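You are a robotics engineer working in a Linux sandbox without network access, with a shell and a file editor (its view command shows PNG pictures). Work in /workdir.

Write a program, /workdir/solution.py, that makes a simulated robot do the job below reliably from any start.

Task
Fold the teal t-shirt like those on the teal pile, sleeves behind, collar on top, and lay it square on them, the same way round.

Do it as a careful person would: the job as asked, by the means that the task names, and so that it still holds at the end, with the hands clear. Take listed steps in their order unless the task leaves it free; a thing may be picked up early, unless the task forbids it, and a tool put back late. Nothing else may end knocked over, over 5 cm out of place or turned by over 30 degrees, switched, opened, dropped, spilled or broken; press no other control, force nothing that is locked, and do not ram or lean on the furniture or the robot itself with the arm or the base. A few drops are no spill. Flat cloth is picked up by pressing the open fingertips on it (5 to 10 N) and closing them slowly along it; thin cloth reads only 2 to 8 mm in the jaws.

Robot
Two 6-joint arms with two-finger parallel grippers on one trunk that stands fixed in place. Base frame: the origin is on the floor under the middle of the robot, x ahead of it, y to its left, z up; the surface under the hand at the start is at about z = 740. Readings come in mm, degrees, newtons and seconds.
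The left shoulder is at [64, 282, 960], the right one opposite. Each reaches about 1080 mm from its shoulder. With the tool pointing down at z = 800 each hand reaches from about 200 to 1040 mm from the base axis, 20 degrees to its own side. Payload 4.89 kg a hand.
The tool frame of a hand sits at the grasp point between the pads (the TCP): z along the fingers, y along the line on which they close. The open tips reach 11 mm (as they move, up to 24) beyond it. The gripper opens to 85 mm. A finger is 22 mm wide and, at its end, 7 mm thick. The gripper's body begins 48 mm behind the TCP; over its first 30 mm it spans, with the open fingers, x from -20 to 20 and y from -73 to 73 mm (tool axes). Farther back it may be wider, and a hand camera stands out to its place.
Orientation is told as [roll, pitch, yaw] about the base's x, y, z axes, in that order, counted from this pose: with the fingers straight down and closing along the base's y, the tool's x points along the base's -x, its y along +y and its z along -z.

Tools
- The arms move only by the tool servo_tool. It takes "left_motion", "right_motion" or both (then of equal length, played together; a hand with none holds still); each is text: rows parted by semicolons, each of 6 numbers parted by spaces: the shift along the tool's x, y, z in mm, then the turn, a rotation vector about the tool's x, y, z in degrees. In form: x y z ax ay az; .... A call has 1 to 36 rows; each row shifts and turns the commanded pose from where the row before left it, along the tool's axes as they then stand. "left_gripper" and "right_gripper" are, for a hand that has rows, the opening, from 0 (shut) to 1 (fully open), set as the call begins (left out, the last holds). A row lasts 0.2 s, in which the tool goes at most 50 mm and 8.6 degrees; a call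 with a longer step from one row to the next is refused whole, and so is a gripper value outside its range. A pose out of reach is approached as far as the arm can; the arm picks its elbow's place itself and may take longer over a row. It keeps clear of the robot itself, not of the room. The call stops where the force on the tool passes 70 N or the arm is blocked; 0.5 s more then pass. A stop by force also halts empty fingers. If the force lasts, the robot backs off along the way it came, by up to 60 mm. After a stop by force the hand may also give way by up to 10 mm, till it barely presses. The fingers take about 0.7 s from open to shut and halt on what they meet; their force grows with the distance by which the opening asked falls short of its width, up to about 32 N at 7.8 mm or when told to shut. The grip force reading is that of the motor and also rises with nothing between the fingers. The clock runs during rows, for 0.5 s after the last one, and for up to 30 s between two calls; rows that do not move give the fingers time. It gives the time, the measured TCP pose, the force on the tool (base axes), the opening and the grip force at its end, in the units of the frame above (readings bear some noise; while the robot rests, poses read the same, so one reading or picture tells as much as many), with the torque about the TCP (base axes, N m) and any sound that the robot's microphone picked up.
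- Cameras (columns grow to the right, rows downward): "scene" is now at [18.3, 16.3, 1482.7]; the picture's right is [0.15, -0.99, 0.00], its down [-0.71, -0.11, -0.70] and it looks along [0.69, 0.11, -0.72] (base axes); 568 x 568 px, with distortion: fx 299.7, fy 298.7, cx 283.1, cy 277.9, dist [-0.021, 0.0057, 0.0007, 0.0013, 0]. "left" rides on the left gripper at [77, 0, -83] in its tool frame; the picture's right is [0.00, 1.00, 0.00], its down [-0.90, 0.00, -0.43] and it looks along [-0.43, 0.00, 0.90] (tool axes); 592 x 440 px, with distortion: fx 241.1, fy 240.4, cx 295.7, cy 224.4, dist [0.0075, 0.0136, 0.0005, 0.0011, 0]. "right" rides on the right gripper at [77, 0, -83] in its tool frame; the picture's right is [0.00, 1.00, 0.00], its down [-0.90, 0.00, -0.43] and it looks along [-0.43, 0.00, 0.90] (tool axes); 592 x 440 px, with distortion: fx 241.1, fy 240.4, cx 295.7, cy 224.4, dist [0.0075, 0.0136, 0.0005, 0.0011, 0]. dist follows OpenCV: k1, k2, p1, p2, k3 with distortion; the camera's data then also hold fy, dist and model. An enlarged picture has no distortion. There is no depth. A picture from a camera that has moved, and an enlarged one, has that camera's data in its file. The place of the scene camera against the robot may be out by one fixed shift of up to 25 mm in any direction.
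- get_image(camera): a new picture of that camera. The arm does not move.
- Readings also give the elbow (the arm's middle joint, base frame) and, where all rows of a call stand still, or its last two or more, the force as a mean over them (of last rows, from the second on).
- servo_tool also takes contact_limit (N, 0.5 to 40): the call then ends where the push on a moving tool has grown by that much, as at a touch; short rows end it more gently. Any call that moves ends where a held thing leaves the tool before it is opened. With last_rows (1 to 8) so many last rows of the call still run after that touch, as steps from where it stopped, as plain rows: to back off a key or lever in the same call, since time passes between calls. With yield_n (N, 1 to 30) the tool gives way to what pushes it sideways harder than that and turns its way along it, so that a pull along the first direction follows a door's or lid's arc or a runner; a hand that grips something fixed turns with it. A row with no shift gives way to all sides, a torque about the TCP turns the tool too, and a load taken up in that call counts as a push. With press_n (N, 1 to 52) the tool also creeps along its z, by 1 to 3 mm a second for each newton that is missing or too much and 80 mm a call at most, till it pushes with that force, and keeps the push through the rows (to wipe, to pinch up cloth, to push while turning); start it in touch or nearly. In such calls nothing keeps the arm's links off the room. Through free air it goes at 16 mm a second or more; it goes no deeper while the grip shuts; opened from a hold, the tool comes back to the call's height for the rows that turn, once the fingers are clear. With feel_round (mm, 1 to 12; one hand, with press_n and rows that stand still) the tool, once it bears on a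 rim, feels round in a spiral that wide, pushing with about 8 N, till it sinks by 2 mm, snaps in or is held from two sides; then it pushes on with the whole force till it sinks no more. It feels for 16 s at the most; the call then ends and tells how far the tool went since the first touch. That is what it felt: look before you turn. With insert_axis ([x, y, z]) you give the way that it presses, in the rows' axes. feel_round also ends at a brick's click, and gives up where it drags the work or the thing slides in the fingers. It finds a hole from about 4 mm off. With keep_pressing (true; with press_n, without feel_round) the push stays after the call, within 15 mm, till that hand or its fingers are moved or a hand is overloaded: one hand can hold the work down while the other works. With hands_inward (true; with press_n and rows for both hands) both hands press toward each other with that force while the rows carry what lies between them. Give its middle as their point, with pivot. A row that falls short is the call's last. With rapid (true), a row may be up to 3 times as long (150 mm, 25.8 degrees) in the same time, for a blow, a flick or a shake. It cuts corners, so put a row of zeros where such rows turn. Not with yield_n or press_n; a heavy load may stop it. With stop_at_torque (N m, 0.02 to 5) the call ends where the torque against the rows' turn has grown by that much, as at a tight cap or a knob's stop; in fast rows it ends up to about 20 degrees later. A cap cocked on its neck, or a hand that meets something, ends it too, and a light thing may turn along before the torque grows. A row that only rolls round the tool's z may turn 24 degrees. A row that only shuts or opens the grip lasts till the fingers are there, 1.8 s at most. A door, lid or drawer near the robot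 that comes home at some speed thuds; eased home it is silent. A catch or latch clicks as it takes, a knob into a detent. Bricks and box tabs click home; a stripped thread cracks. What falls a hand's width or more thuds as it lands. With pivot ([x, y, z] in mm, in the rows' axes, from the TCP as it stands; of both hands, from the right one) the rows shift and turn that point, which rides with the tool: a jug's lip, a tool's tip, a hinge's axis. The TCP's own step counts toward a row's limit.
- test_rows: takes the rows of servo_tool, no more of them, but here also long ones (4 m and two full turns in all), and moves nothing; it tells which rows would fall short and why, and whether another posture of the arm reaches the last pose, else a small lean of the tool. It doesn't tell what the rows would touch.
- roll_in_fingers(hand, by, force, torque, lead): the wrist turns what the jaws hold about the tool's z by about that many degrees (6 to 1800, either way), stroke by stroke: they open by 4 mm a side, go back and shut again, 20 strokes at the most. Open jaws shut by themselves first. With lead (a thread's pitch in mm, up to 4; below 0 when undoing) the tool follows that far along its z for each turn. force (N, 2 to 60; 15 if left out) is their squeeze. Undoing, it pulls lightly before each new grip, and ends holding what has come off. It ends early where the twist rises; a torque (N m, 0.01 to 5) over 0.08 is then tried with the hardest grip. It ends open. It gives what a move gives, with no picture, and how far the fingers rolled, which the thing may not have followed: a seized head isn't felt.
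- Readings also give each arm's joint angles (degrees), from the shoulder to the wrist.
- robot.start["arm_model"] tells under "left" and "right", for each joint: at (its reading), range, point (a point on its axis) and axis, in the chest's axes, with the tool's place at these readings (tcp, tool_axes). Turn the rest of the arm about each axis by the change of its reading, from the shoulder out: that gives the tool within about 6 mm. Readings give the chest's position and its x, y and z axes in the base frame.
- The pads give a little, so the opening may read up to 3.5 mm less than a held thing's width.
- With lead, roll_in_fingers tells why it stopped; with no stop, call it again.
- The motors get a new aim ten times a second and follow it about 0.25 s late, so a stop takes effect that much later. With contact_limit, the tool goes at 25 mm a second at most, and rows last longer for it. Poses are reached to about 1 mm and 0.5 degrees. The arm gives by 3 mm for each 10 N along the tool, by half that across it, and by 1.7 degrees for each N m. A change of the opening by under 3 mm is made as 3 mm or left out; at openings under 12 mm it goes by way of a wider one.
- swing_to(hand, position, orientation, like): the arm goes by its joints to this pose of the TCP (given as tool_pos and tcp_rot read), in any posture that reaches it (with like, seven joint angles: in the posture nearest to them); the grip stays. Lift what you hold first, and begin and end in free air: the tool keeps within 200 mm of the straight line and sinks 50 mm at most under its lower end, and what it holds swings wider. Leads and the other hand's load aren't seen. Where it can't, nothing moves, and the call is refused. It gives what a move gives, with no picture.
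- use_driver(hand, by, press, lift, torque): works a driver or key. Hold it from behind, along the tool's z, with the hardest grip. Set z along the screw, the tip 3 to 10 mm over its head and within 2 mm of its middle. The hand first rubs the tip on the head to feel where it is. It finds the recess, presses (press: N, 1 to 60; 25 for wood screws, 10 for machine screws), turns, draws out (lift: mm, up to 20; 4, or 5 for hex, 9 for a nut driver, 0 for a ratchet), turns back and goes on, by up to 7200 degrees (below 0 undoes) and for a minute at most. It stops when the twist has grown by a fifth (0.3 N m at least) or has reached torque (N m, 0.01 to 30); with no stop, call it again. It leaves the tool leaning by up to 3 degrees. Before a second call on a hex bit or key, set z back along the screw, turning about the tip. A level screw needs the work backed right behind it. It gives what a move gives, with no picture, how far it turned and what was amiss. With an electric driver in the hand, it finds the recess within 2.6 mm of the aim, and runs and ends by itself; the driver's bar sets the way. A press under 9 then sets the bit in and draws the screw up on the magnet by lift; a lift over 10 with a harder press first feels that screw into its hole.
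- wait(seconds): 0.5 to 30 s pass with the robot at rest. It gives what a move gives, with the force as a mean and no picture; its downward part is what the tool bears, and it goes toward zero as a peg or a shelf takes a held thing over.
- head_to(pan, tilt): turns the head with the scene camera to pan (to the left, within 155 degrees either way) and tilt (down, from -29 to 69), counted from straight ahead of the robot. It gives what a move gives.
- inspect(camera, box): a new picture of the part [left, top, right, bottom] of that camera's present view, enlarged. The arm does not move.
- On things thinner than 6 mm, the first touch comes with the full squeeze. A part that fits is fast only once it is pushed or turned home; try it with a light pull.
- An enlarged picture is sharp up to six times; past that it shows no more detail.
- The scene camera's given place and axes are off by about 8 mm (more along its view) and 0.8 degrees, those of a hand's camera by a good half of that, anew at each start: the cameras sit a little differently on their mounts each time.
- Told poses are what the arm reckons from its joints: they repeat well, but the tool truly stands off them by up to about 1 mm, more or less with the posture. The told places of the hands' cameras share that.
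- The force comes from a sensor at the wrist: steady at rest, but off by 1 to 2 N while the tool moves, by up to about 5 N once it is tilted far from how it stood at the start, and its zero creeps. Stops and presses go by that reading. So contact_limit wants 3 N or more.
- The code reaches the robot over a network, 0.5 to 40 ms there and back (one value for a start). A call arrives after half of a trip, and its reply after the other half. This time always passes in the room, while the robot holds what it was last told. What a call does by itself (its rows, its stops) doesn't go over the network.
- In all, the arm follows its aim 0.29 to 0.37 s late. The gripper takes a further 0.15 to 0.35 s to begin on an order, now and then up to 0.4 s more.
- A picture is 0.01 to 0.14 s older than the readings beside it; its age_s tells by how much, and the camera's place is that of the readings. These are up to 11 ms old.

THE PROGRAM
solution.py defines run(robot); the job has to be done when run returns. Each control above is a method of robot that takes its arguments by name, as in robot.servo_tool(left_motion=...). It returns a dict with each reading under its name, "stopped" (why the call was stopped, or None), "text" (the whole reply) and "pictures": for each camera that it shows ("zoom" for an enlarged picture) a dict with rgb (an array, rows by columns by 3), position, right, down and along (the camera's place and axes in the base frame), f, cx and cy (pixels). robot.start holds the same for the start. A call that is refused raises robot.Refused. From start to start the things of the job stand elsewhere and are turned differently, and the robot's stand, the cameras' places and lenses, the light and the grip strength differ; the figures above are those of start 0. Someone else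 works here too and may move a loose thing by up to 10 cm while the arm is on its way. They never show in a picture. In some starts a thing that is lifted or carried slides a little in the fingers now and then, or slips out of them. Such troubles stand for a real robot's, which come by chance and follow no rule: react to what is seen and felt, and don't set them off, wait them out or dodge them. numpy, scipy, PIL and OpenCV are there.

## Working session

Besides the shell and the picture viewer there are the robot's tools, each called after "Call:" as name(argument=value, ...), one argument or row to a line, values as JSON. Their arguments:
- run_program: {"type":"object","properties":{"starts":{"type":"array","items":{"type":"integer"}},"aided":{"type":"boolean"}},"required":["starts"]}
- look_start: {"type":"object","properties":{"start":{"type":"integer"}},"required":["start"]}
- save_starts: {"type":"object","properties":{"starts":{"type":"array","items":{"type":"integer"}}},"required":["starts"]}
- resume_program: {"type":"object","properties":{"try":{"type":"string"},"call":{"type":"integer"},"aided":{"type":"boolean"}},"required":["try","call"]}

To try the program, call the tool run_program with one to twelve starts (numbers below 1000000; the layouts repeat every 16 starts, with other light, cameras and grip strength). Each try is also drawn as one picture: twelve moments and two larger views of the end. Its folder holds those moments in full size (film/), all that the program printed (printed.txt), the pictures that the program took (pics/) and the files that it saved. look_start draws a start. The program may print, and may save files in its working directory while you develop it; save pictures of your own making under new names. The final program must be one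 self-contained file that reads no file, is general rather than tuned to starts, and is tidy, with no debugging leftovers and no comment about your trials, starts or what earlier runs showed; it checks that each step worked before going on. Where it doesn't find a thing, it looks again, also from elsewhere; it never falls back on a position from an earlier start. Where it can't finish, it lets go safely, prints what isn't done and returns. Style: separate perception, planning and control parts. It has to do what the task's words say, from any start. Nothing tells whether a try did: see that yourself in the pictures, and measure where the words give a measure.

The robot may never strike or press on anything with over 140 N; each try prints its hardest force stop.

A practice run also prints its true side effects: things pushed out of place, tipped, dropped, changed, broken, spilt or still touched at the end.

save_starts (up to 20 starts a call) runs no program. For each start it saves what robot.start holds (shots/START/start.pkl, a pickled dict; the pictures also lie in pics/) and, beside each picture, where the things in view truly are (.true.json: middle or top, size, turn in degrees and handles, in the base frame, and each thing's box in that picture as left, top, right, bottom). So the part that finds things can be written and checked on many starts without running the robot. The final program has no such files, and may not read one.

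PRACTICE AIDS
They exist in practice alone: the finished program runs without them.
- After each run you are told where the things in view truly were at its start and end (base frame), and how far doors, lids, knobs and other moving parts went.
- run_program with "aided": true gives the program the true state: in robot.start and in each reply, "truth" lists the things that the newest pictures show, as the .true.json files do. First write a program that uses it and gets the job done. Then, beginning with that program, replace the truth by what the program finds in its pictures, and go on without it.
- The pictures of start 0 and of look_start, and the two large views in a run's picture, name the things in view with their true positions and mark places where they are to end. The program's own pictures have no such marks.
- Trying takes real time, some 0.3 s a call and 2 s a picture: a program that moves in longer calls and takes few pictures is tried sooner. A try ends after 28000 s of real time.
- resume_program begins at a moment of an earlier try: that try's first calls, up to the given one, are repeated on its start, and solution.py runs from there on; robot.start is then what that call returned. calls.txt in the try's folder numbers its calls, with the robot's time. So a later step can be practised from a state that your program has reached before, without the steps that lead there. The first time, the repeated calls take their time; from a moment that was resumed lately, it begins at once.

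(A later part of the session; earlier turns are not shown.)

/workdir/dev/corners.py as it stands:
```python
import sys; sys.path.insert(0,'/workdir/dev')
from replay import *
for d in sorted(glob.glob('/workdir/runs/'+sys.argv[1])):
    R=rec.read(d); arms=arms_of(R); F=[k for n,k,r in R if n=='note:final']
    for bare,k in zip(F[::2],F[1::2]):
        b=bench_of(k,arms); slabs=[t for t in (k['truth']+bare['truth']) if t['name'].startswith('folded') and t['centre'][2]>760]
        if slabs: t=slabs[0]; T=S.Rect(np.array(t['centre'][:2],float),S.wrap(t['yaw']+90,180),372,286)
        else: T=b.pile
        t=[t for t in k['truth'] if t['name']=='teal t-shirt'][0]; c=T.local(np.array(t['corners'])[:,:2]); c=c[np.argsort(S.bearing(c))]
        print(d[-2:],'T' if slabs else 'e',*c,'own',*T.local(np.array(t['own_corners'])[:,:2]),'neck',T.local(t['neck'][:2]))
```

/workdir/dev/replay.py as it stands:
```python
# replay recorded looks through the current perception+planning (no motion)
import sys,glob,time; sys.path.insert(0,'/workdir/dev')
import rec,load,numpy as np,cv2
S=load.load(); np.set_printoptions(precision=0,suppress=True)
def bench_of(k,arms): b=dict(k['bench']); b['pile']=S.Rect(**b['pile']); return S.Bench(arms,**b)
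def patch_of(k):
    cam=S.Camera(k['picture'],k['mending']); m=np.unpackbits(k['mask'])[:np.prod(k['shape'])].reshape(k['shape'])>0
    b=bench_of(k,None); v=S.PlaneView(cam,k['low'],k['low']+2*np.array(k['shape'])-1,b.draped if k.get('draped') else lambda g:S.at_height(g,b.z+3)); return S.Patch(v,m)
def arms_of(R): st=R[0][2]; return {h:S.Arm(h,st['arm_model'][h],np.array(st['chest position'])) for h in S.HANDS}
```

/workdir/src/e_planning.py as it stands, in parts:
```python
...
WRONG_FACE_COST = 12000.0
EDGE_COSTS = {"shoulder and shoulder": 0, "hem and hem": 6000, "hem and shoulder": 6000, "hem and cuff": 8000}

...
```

Call:
run_program(
  starts=[60,61,62,63,64,66,67,68,69,70,73,74],
  aided=true,
)

```text
start 60: the program ran to its end; ended at 362 s after 229 calls; force stops 0; side effects: staff pile was pushed out of place; staff shirt is still touched; picture: runs/019_start60/film.png
truly, at the start (base frame, mm): teal t-shirt middle [610.0, -29.0, 781.0], its own corners (two of the hem, then the upper outer ends) [[473.0, 13.0, 742.0], [609.0, -10.0, 741.0], [525.0, -107.0, 743.0], [539.0, 49.0, 741.0]], the middle of its top edge [750.0, -36.0, 749.0], 13% lying open; folded teal t-shirt middle [576.0, -541.0, 769.0], turned -106.0 degrees; folded teal t-shirt middle [580.0, -532.0, 749.0], turned -108.0 degrees
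truly, at the end (base frame, mm): teal t-shirt middle [632.0, 111.0, 759.0], its own corners (two of the hem, then the upper outer ends) [[544.0, 258.0, 745.0], [422.0, 265.0, 752.0], [518.0, 88.0, 741.0], [755.0, 126.0, 754.0]], the middle of its top edge [654.0, 35.0, 746.0], 35% lying open

start 61: the program ran to its end; ended at 339 s after 204 calls; force stops 0; side effects: staff pile was pushed out of place; staff shirt is still touched; picture: runs/019_start61/film.png
truly, at the start (base frame, mm): teal t-shirt middle [773.0, -189.0, 781.0], its own corners (two of the hem, then the upper outer ends) [[632.0, -164.0, 742.0], [771.0, -170.0, 741.0], [698.0, -277.0, 743.0], [694.0, -120.0, 741.0]], the middle of its top edge [913.0, -179.0, 749.0], 13% lying open; folded teal t-shirt middle [689.0, -567.0, 769.0], turned -91.0 degrees; folded teal t-shirt middle [694.0, -565.0, 749.0], turned -93.0 degrees
truly, at the end (base frame, mm): teal t-shirt middle [712.0, 114.0, 748.0], its own corners (two of the hem, then the upper outer ends) [[870.0, 283.0, 743.0], [780.0, -80.0, 741.0], [766.0, -133.0, 754.0], [832.0, 320.0, 753.0]], the middle of its top edge [883.0, 77.0, 742.0], 44% lying open; folded teal t-shirt middle [658.0, -379.0, 769.0], turned -91.0 degrees; folded teal t-shirt middle [664.0, -382.0, 749.0], turned -92.0 degrees

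start 62: the program ran to its end; ended at 340 s after 190 calls; force stops 0; side effects: staff shirt is still touched; picture: runs/019_start62/film.png
truly, at the start (base frame, mm): teal t-shirt middle [541.0, 169.0, 781.0], its own corners (two of the hem, then the upper outer ends) [[415.0, 236.0, 742.0], [544.0, 187.0, 741.0], [443.0, 108.0, 743.0], [486.0, 259.0, 741.0]], the middle of its top edge [678.0, 136.0, 749.0], 13% lying open; folded teal t-shirt middle [470.0, -336.0, 769.0], turned -84.0 degrees; folded teal t-shirt middle [473.0, -326.0, 749.0], turned -86.0 degrees
truly, at the end (base frame, mm): teal t-shirt middle [494.0, 216.0, 748.0], its own corners (two of the hem, then the upper outer ends) [[781.0, 236.0, 755.0], [584.0, -76.0, 752.0], [553.0, -43.0, 758.0], [473.0, 570.0, 752.0]], the middle of its top edge [582.0, 319.0, 746.0], 53% lying open; folded teal t-shirt middle [473.0, -326.0, 749.0], turned -86.0 degrees; folded teal t-shirt middle [470.0, -336.0, 769.0], turned -84.0 degrees

start 63: the program ran to its end; ended at 336 s after 210 calls; force stops 0; side effects: staff pile was pushed out of place; staff shirt is still touched; picture: runs/019_start63/film.png
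truly, at the start (base frame, mm): teal t-shirt middle [618.0, 24.0, 781.0], its own corners (two of the hem, then the upper outer ends) [[484.0, 74.0, 742.0], [619.0, 43.0, 741.0], [529.0, -49.0, 743.0], [552.0, 106.0, 741.0]], the middle of its top edge [758.0, 9.0, 749.0], 13% lying open; folded teal t-shirt middle [617.0, -415.0, 769.0], turned -69.0 degrees; folded teal t-shirt middle [616.0, -414.0, 749.0], turned -72.0 degrees
truly, at the end (base frame, mm): teal t-shirt middle [559.0, 245.0, 749.0], its own corners (two of the hem, then the upper outer ends) [[597.0, 475.0, 742.0], [698.0, 70.0, 741.0], [661.0, 11.0, 741.0], [588.0, 498.0, 741.0]], the middle of its top edge [743.0, 269.0, 742.0], 48% lying open; folded teal t-shirt middle [583.0, -321.0, 769.0], turned -69.0 degrees; folded teal t-shirt middle [583.0, -329.0, 749.0], turned -71.0 degrees

start 64: the program ran to its end; ended at 342 s after 208 calls; force stops 0; side effects: staff pile was pushed out of place; staff shirt is still touched; picture: runs/019_start64/film.png
truly, at the start (base frame, mm): teal t-shirt middle [597.0, -36.0, 781.0], its own corners (two of the hem, then the upper outer ends) [[460.0, 6.0, 742.0], [596.0, -17.0, 741.0], [512.0, -114.0, 743.0], [526.0, 42.0, 741.0]], the middle of its top edge [737.0, -44.0, 749.0], 13% lying open; folded teal t-shirt middle [565.0, -487.0, 769.0], turned -86.0 degrees; folded teal t-shirt middle [568.0, -480.0, 749.0], turned -89.0 degrees
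truly, at the end (base frame, mm): teal t-shirt middle [683.0, 182.0, 1180.0], its own corners (two of the hem, then the upper outer ends) [[623.0, 405.0, 860.0], [652.0, 77.0, 819.0], [668.0, -17.0, 1220.0], [731.0, 404.0, 1311.0]], the middle of its top edge [697.0, 140.0, 1451.0], 10% lying open

start 66: the program ran to its end; ended at 358 s after 213 calls; force stops 0; side effects: staff shirt is still touched; picture: runs/019_start66/film.png
truly, at the start (base frame, mm): teal t-shirt middle [765.0, -89.0, 781.0], its own corners (two of the hem, then the upper outer ends) [[640.0, -19.0, 742.0], [769.0, -70.0, 741.0], [666.0, -148.0, 743.0], [712.0, 2.0, 741.0]], the middle of its top edge [901.0, -125.0, 749.0], 13% lying open; folded teal t-shirt middle [763.0, -590.0, 769.0], turned -103.0 degrees; folded teal t-shirt middle [766.0, -584.0, 749.0], turned -106.0 degrees
truly, at the end (base frame, mm): teal t-shirt middle [675.0, 65.0, 1239.0], its own corners (two of the hem, then the upper outer ends) [[672.0, 292.0, 895.0], [696.0, -169.0, 919.0], [698.0, -173.0, 1482.0], [693.0, 344.0, 1423.0]], the middle of its top edge [710.0, 58.0, 1299.0], 13% lying open

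start 67: the program ran to its end; ended at 346 s after 197 calls; force stops 0; side effects: staff shirt is still touched; picture: runs/019_start67/film.png
truly, at the start (base frame, mm): teal t-shirt middle [625.0, -256.0, 781.0], its own corners (two of the hem, then the upper outer ends) [[491.0, -208.0, 742.0], [626.0, -237.0, 741.0], [537.0, -330.0, 743.0], [559.0, -175.0, 741.0]], the middle of its top edge [765.0, -270.0, 749.0], 13% lying open; folded teal t-shirt middle [710.0, -571.0, 769.0], turned -91.0 degrees; folded teal t-shirt middle [715.0, -569.0, 749.0], turned -94.0 degrees
truly, at the end (base frame, mm): teal t-shirt middle [737.0, 81.0, 748.0], its own corners (two of the hem, then the upper outer ends) [[518.0, 337.0, 742.0], [365.0, -64.0, 720.0], [768.0, -148.0, 747.0], [944.0, 239.0, 741.0]], the middle of its top edge [913.0, 22.0, 759.0], 74% lying open

start 68: the program ran to its end; ended at 273 s after 181 calls; force stops 0; side effects: none; picture: runs/019_start68/film.png
truly, at the start (base frame, mm): teal t-shirt middle [707.0, -155.0, 781.0], its own corners (two of the hem, then the upper outer ends) [[599.0, -61.0, 742.0], [715.0, -138.0, 741.0], [598.0, -192.0, 743.0], [675.0, -55.0, 741.0]], the middle of its top edge [832.0, -219.0, 749.0], 13% lying open; folded teal t-shirt middle [714.0, -523.0, 769.0], turned -110.0 degrees; folded teal t-shirt middle [717.0, -511.0, 749.0], turned -112.0 degrees
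truly, at the end (base frame, mm): teal t-shirt middle [694.0, -508.0, 790.0], its own corners (two of the hem, then the upper outer ends) [[798.0, -520.0, 785.0], [781.0, -627.0, 785.0], [770.0, -491.0, 792.0], [769.0, -521.0, 780.0]], the middle of its top edge [877.0, -565.0, 781.0], 31% lying open

start 69: the program ran to its end; ended at 348 s after 204 calls; force stops 0; side effects: staff shirt is still touched; picture: runs/019_start69/film.png
truly, at the start (base frame, mm): teal t-shirt middle [731.0, -188.0, 781.0], its own corners (two of the hem, then the upper outer ends) [[589.0, -203.0, 742.0], [724.0, -171.0, 741.0], [684.0, -293.0, 743.0], [636.0, -144.0, 741.0]], the middle of its top edge [863.0, -139.0, 749.0], 13% lying open; folded teal t-shirt middle [823.0, -526.0, 769.0], turned -89.0 degrees; folded teal t-shirt middle [829.0, -521.0, 749.0], turned -91.0 degrees
truly, at the end (base frame, mm): teal t-shirt middle [683.0, -1.0, 1259.0], its own corners (two of the hem, then the upper outer ends) [[712.0, 321.0, 1225.0], [720.0, 325.0, 1281.0], [672.0, -187.0, 1262.0], [601.0, -155.0, 1110.0]], the middle of its top edge [691.0, -297.0, 1443.0], 20% lying open

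start 70: the program ran to its end; ended at 365 s after 219 calls; force stops 0; side effects: staff pile was pushed out of place; staff shirt is still touched; picture: runs/019_start70/film.png
truly, at the start (base frame, mm): teal t-shirt middle [713.0, -66.0, 781.0], its own corners (two of the hem, then the upper outer ends) [[592.0, 10.0, 742.0], [717.0, -48.0, 741.0], [610.0, -119.0, 743.0], [665.0, 28.0, 741.0]], the middle of its top edge [846.0, -109.0, 749.0], 13% lying open; folded teal t-shirt middle [684.0, -452.0, 769.0], turned -69.0 degrees; folded teal t-shirt middle [683.0, -452.0, 749.0], turned -72.0 degrees
truly, at the end (base frame, mm): teal t-shirt middle [706.0, 204.0, 759.0], its own corners (two of the hem, then the upper outer ends) [[833.0, -43.0, 765.0], [851.0, -35.0, 745.0], [698.0, 384.0, 741.0], [726.0, 184.0, 749.0]], the middle of its top edge [615.0, 446.0, 748.0], 26% lying open; folded teal t-shirt middle [632.0, -297.0, 769.0], turned -69.0 degrees; folded teal t-shirt middle [632.0, -306.0, 749.0], turned -70.0 degrees

start 73: the program ran to its end; ended at 276 s after 177 calls; force stops 0; side effects: none; picture: runs/019_start73/film.png
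truly, at the start (base frame, mm): teal t-shirt middle [440.0, 232.0, 781.0], its own corners (two of the hem, then the upper outer ends) [[298.0, 217.0, 742.0], [433.0, 249.0, 741.0], [393.0, 127.0, 743.0], [345.0, 276.0, 741.0]], the middle of its top edge [572.0, 280.0, 749.0], 13% lying open; folded teal t-shirt middle [480.0, -151.0, 769.0], turned -84.0 degrees; folded teal t-shirt middle [483.0, -141.0, 749.0], turned -86.0 degrees
truly, at the end (base frame, mm): teal t-shirt middle [467.0, -152.0, 790.0], its own corners (two of the hem, then the upper outer ends) [[581.0, -122.0, 783.0], [595.0, -217.0, 786.0], [534.0, -114.0, 791.0], [531.0, -153.0, 780.0]], the middle of its top edge [659.0, -146.0, 781.0], 31% lying open

start 74: the program ran to its end; ended at 387 s after 229 calls; force stops 0; side effects: staff pile was pushed out of place; staff shirt is still touched; picture: runs/019_start74/film.png
truly, at the start (base frame, mm): teal t-shirt middle [509.0, 290.0, 781.0], its own corners (two of the hem, then the upper outer ends) [[369.0, 317.0, 742.0], [507.0, 309.0, 741.0], [433.0, 203.0, 743.0], [431.0, 360.0, 741.0]], the middle of its top edge [650.0, 297.0, 749.0], 13% lying open; folded teal t-shirt middle [428.0, -34.0, 769.0], turned -97.0 degrees; folded teal t-shirt middle [432.0, -34.0, 749.0], turned -100.0 degrees
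truly, at the end (base frame, mm): teal t-shirt middle [582.0, 236.0, 744.0], its own corners (two of the hem, then the upper outer ends) [[795.0, 596.0, 749.0], [355.0, 590.0, 742.0], [390.0, 72.0, 741.0], [708.0, 64.0, 741.0]], the middle of its top edge [598.0, -62.0, 742.0], 87% lying open; folded teal t-shirt middle [443.0, -285.0, 769.0], turned -97.0 degrees
```

```bash
cd /workdir; for s in 60 61 62 63 64 66 67 68 69 70 73 74; do echo "== $s"; grep -E '^(MOVE |UNEVEN|FLAWS|FINAL|TROUBLE|NONE|TIME|Trace|REFUSED|PAT)' runs/019_start$s/log.txt | sed -e "s/np.float64//g; s/shoulder/s/g; s/ and /\&/; s/MOVE //; s/UNEVEN \([0-9inf]*\).*/u\1/; s/'too long'/L/; s/'too short'/S/; s/'askew'/A/; s/'gathered'/G/; s/'hem out'/H/; s/NONE plan_/no-/" | tr '\n' ';' | cut -c1-1100; echo; done
```

```text
== 60
one corner;ends;apex;u41;s&s;u20;u13;u13;across;FLAWS {L: 1, S: 6, A: 5, G: -2, H: -1};FLAWS {L: 2, S: 13, A: 11, G: -2, H: 4};stack;FINAL {'over the edge': (19.0), 'too large': (24.0), 'sticking out': (14.0), 'off the middle': (12.0)};one corner;TROUBLE the fingers caught no cloth;one corner;TROUBLE the fingers caught no cloth;one corner;TROUBLE stopped in row 8 (right hand): the held thing left the tool; the commanded pose is now the measured one;one corner;ends;TIME UP;

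== 61
one corner;ends;apex;apex;TROUBLE the cloth slipped out of the fingers;ends;s&s;u28;u22;u22;hem&s;u17;across;FLAWS {L: -3, S: 9, A: 4, G: 0, H: -1};FLAWS {L: -4, S: 14, A: 8, G: 1, H: -1};stack;TIME UP;

== 62
one corner;ends;s&s;u22;u28;u22;s&s;TROUBLE the cloth slipped out of the fingers;one corner;ends;hem&hem;u6;across;FLAWS {L: 6, S: 17, A: 17, G: -4, H: 4};ends;TIME UP;

== 63
one corner;ends;u101;s&s;u6;u19;u6;across;FLAWS {L: 8, S: -3, A: 4, G: -6, H: 3};FLAWS {L: 6, S: 0, A: 5, G: -6, H: 3};stack;FINAL {'over the edge': (15.0), 'too large': (15.0), 'sticking out': (18.0), 'off the middle': (13.0)};one corner;ends;u112;hem&s;u7;across;TIME UP;

== 64
one corner;ends;u79;s&s;u6;u12;u6;across;FLAWS {L: 1, S: 1, A: 2, G: -8, H: 4};FLAWS {L: 1, S: 1, A: 2, G: -8, H: 4};stack;FINAL {'over the edge': (21.0), 'too large': (16.0), 'sticking out': (21.0), 'off the middle': (8.0)};one corner;ends;apex;u41;s&s;TIME UP;

== 66
one corner;ends;TROUBLE stopped in row 11 (right hand): the held thing left the tool; the commanded pose is now the measured one;ends;hem&s;u41;no-edge;apex;TROUBLE the fingers caught no cloth;u40;s&s;u41;u38;u38;s&s;u36;u41;u36;hem&s;no-showing;TROUBLE no way to carry the shirt;u39;across;FLAWS {L: 21, S: -5, A: 12, G: -8, H: 5};one corner;TROUBLE the fingers caught no cloth;FLAWS {L: 19, S: -5, A: 10, G: -8, H: 5};ends;TIME UP;

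== 67
one corner;ends;no-edge;apex;hem&cuff;u20;across;FLAWS {L: 19, S: -15, A: 3, G: -1, H: 2};ends;s&s;u41;u36;hem&hem;s&s;TIME UP;

== 68
one corner;ends;s&s;u7;u14;u7;across;FLAWS {L: 5, S: 0, A: 4, G: -4, H: 3};FLAWS {L: 5, S: 2, A: 5, G: -5, H: 5};stack;FINAL {'over the edge': (12.0), 'too large': (13.0), 'sticking out': (16.0), 'off the middle': (6.0)};PAT before 829.0 791.0 [[-181, -111], [156, -145], [156, 150], [-183, 136]];PAT depth [8];PAT farcrease 817.0 790.0 [[-181, -115], [156, -146], [156, 150], [-183, 136]];PAT depth [6];PAT heldcrease 817.0 790.0 [[-181, -115], [156, -146], [156, 150], [-184, 137]];PAT depth [4];PAT farcollar 817.0 790.0 [[-181, -117], [157, -146], [156, 150], [-184, 136]];PAT depth [5];PAT heldcollar 817.0 790.0 [[-181, -117], [157, -146], [156, 152], [-184, 136]];

== 69
one corner;ends;apex;u41;s&s;u36;u25;no-edge;one corner;ends;apex;hem&hem;no-edge;apex;hem&s;TIME UP;

== 70
one corner;ends;hem&cuff;u23;hem&hem;u19;no-halving;hem&s;u7;across;FLAWS {L: -1, S: 4, A: 2, G: -8, H: 2};FLAWS {L: -3, S: 3, A: 0, G: -7, H: 2};stack;FINAL {'over the edge': (19.0), 'too large': (18.0), 'sticking out': (18.0), 'off the middle': (9.0)};one corner;TROUBLE the fingers caught no cloth;one corner;ends;TIME UP;

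== 73
one corner;ends;u74;s&s;u10;u19;u10;across;FLAWS {L: 5, S: 1, A: 4, G: -3, H: 9};stack;FINAL {'over the edge': (12.0), 'too large': (8.0), 'sticking out': (9.0), 'off the middle': (6.0)};PAT before 828.0 791.0 [[-182, -135], [158, -142], [153, 152], [-174, 137]];PAT depth [6];PAT farcrease 816.0 790.0 [[-181, -139], [158, -142], [153, 152], [-174, 137]];PAT depth [5];PAT heldcrease 810.0 790.0 [[-181, -139], [158, -142], [153, 153], [-175, 139]];PAT depth [4];PAT farcollar 810.0 790.0 [[-181, -139], [157, -143], [153, 153], [-175, 139]];PAT depth [4];PAT heldcollar 810.0 790.0 [[-181, -139], [157, -143], [153, 154], [-175, 140]];

== 74
one corner;ends;u111;hem&s;u5;across;FLAWS {L: 2, S: 3, A: 4, G: -2, H: 4};no-stack;no-stack;no-stack;FLAWS {L: 3, S: 13, A: 12, G: -2, H: 8};stack;FINAL {'over the edge': (22.0), 'too large': (8.0), 'sticking out': (33.0), 'off the middle': (12.0)};one corner;ends;TROUBLE the fingers caught no cloth;one corner;ends;u127;hem&s;TIME UP;
```

```bash
cd /workdir; cat dev/view.py
```

```text
# view.py run_dir out [kinds] [first:last] : sheet of what the program saw and did
import sys; sys.path.insert(0,'/workdir/dev')
import rec,load,numpy as np,cv2
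S=load.load()
def frames(d,kinds=('seen','snap','final'),size=300,gain=1.25):
    R=rec.read(d); out=[]; last=None; n=0
    for name,k,r in R:
        if name=='note:seen':
            b=k['bench']; cam=S.Camera(k['picture'],k['mending']); m=np.unpackbits(k['mask'])[:np.prod(k['shape'])].reshape(k['shape'])
            c=k['low']+2*np.array([(a.min()+a.max())/2 for a in np.nonzero(m)]); v=S.PlaneView.level(cam,c-470,c+470,b['z']+3); im=load.show(v,gain)
            o=cv2.findContours(m,cv2.RETR_EXTERNAL,cv2.CHAIN_APPROX_NONE)[0][0][:,0,::-1]*2+k['low']
            load.poly(im,v,[b['low'],[b['low'][0],b['high'][1]],b['high'],[b['high'][0],b['low'][1]]],(255,128,0))
            last=[im,v,'#%d'%k['n'],False]
            if 'seen' in kinds: out.append(last)
        elif name=='note:fit' and last and not last[3]:
            load.poly(last[0],last[1],k['outline'],(0,255,255) if k['up'] else (255,0,255)); last[2]+=' %.2f'%k['share']
        elif name=='note:take' and last:
            for h,p in k['poses'].items():
                t=S.tip_of(p)[:2]; a=S.axes_of(p)[:2,1]*20; load.poly(last[0],last[1],[t-a,t+a],(0,0,255) if h=='left' else (0,160,255),th=4)
            last[2]+=' '+k['move']; last[3]=True
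        elif name[5:] in ('snap','final') and name[5:] in kinds:
            out.append([np.clip(k['picture']['rgb'][...,::-1]*gain,0,255).astype('u1'),None,'#%s %s'%(k.get('n',''),k.get('what','final'))])
    ims=[]
    for o in out:
        f=size/max(o[0].shape[:2]); im=cv2.resize(o[0],None,fx=f,fy=f,interpolation=cv2.INTER_AREA)
        cv2.rectangle(im,(0,0),(8*len(o[2]),14),(0,0,0),-1); cv2.putText(im,o[2],(2,11),0,0.42,(255,255,255),1); ims.append(im)
    return ims
if __name__=='__main__':
    a=sys.argv; kinds=a[2].split(',') if len(a)>2 else ('seen','snap','final'); size=int(a[4]) if len(a)>4 else 260; ims=[]
    for d in a[1].split(','):
        f=frames('/workdir/runs/'+d,kinds,size); ims+=eval('f[%s]'%a[3]) if len(a)>3 else f
    cv2.imwrite('/tmp/o.png',load.tile(ims,1820//size)); print(len(ims))
```

```bash
cd /workdir; export OMP_NUM_THREADS=1; python3 dev/finals.py '019_*' | cut -c1-260; python3 dev/corners.py '019_*'
```

```text
start60 est [-5. -2.] -0.9 360x275 bare [-180.  172. -142.  130.] [14. -1.] loaded [-182.  176. -166.  146.] [26. -4.] mid [-16.  -3.] neck [160.  -9.] 0 None
start63 est [-5. -2.] -1.5 362x275 bare [-182.  176. -140.  138.] [14.  3.] loaded [-196.  190. -158.  158.] [ 25. -12.] mid [-22.   0.] neck [173. -13.] 0 None
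start64 est [-7. -4.] -0.5 360x275 bare [-184.  172. -134.  146.] [9. 7.] loaded [-210.  180. -152.  148.] [12. -2.] mid [-24.  -6.] neck [166. -11.] 0 None
start68 est [0. 0.] 0.0 358x276 bare [-180.  182. -146.  136.] [15. -3.] loaded [-196.  194. -160.  144.] [28. -4.] mid [-15.  -2.] neck [176.  -3.] 0 None
start70 est [-4. -2.] -1.2 361x274 bare [-178.  180. -136.  142.] [17.  5.] loaded [-200.  194. -156.  150.] [31. -3.] mid [-28.   3.] neck [171. -10.] 0 None
start73 est [-5.  1.] -2.0 360x276 bare [-176.  182. -136.  144.] [18.  8.] loaded [-190.  194. -156.  158.] [30.  4.] mid [-18.   0.] neck [174. -13.] 0 None
start74 est [-6. -1.] -0.2 363x276 bare [-176.  182. -144.  134.] [21. -1.] loaded [-202.  182. -154.  140.] [12. -1.] mid [-26.  -3.] neck [155.  17.] 0 None
60 T [-175. -138.] [ 144. -160.] [143. 156.] [-174.  116.] own [119.  43.] [107. -88.] [52. 25.] [ 49. -15.] neck [160.  -9.]
63 T [-179. -141.] [ 157. -151.] [158. 136.] [-175.  149.] own [70. 18.] [111. -80.] [44. 33.] [25.  4.] neck [173. -13.]
64 T [-187. -144.] [ 147. -158.] [154. 137.] [-188.  124.] own [89. 19.] [110. -84.] [35. 24.] [ 38. -15.] neck [166. -11.]
68 e [-180. -133.] [ 158. -151.] [164. 144.] [-175.  115.] own [89. 18.] [103. -91.] [53. 38.] [61.  8.] neck [176.  -3.]
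70 T [-188. -123.] [ 158. -156.] [157. 144.] [-180.  123.] own [74. 13.] [ 76. -29.] [49. 37.] [42. -2.] neck [171. -10.]
73 T [-181. -128.] [ 147. -159.] [166. 131.] [-174.  142.] own [98. 19.] [103. -77.] [52. 32.] [46. -8.] neck [174. -13.]
74 T [-174. -132.] [ 146. -152.] [123. 143.] [-197.  127.] own [90. 20.] [129. -83.] [52. 18.] [-2. -3.] neck [155.  17.]
```

View /tmp/o.png

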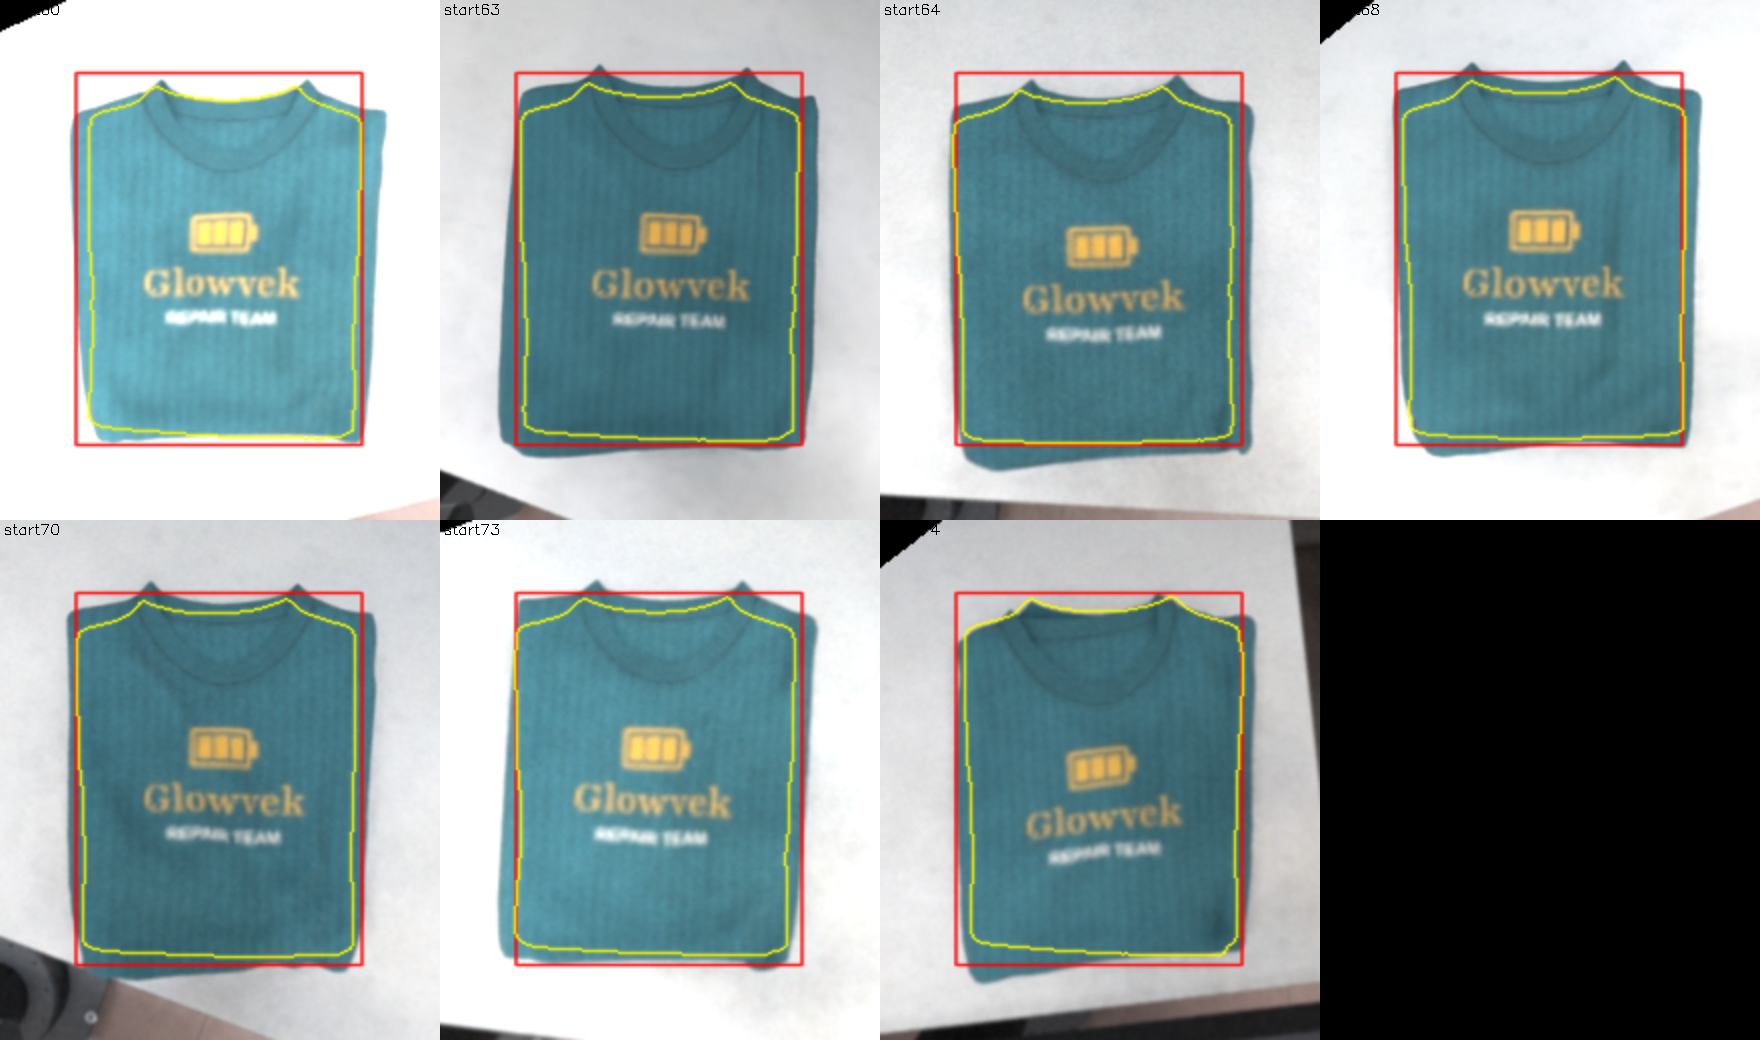

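```bash
cd /workdir; export OMP_NUM_THREADS=1
python3 dev/view.py 019_start66,019_start67 seen,snap : 226
```

```text
36
```

View /tmp/o.png

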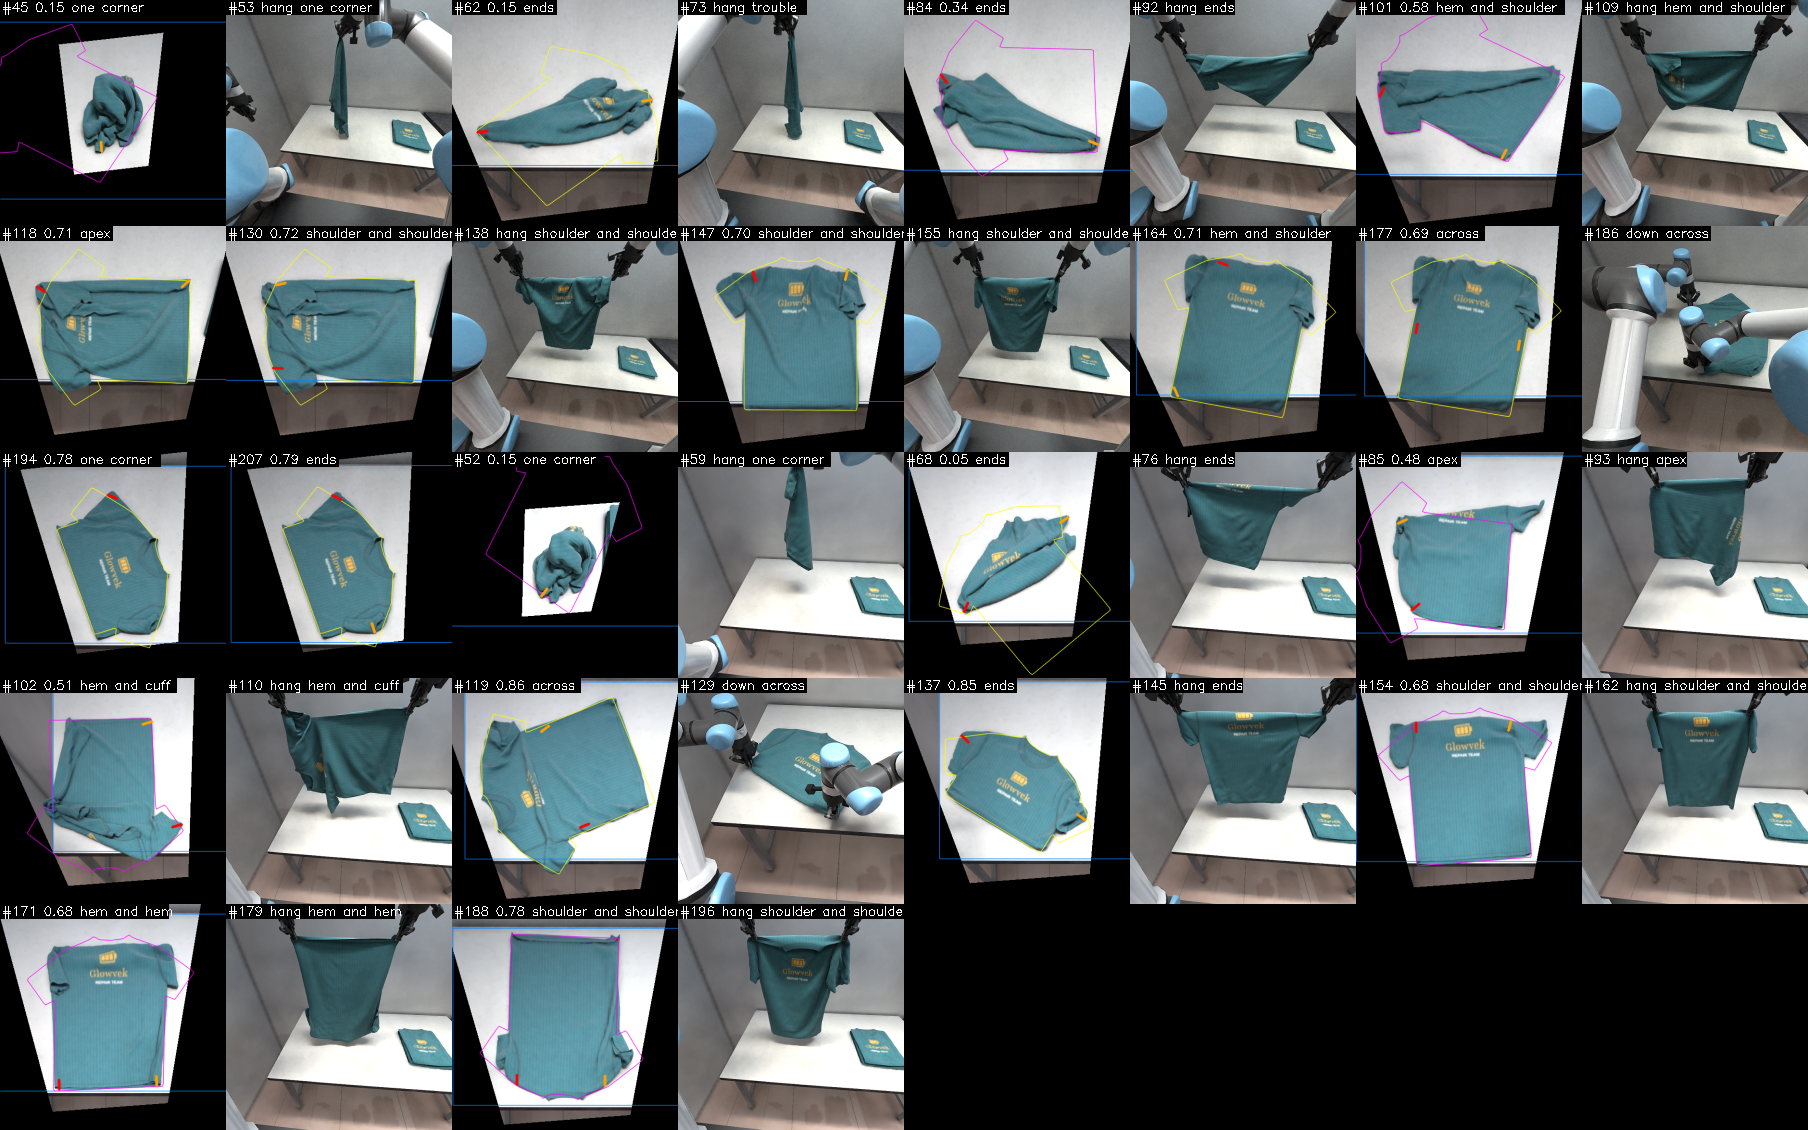

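```bash
cd /workdir; export OMP_NUM_THREADS=1; python3 dev/view.py 019_start69,019_start61,019_start62 seen,snap : 226
```

```text
55
```

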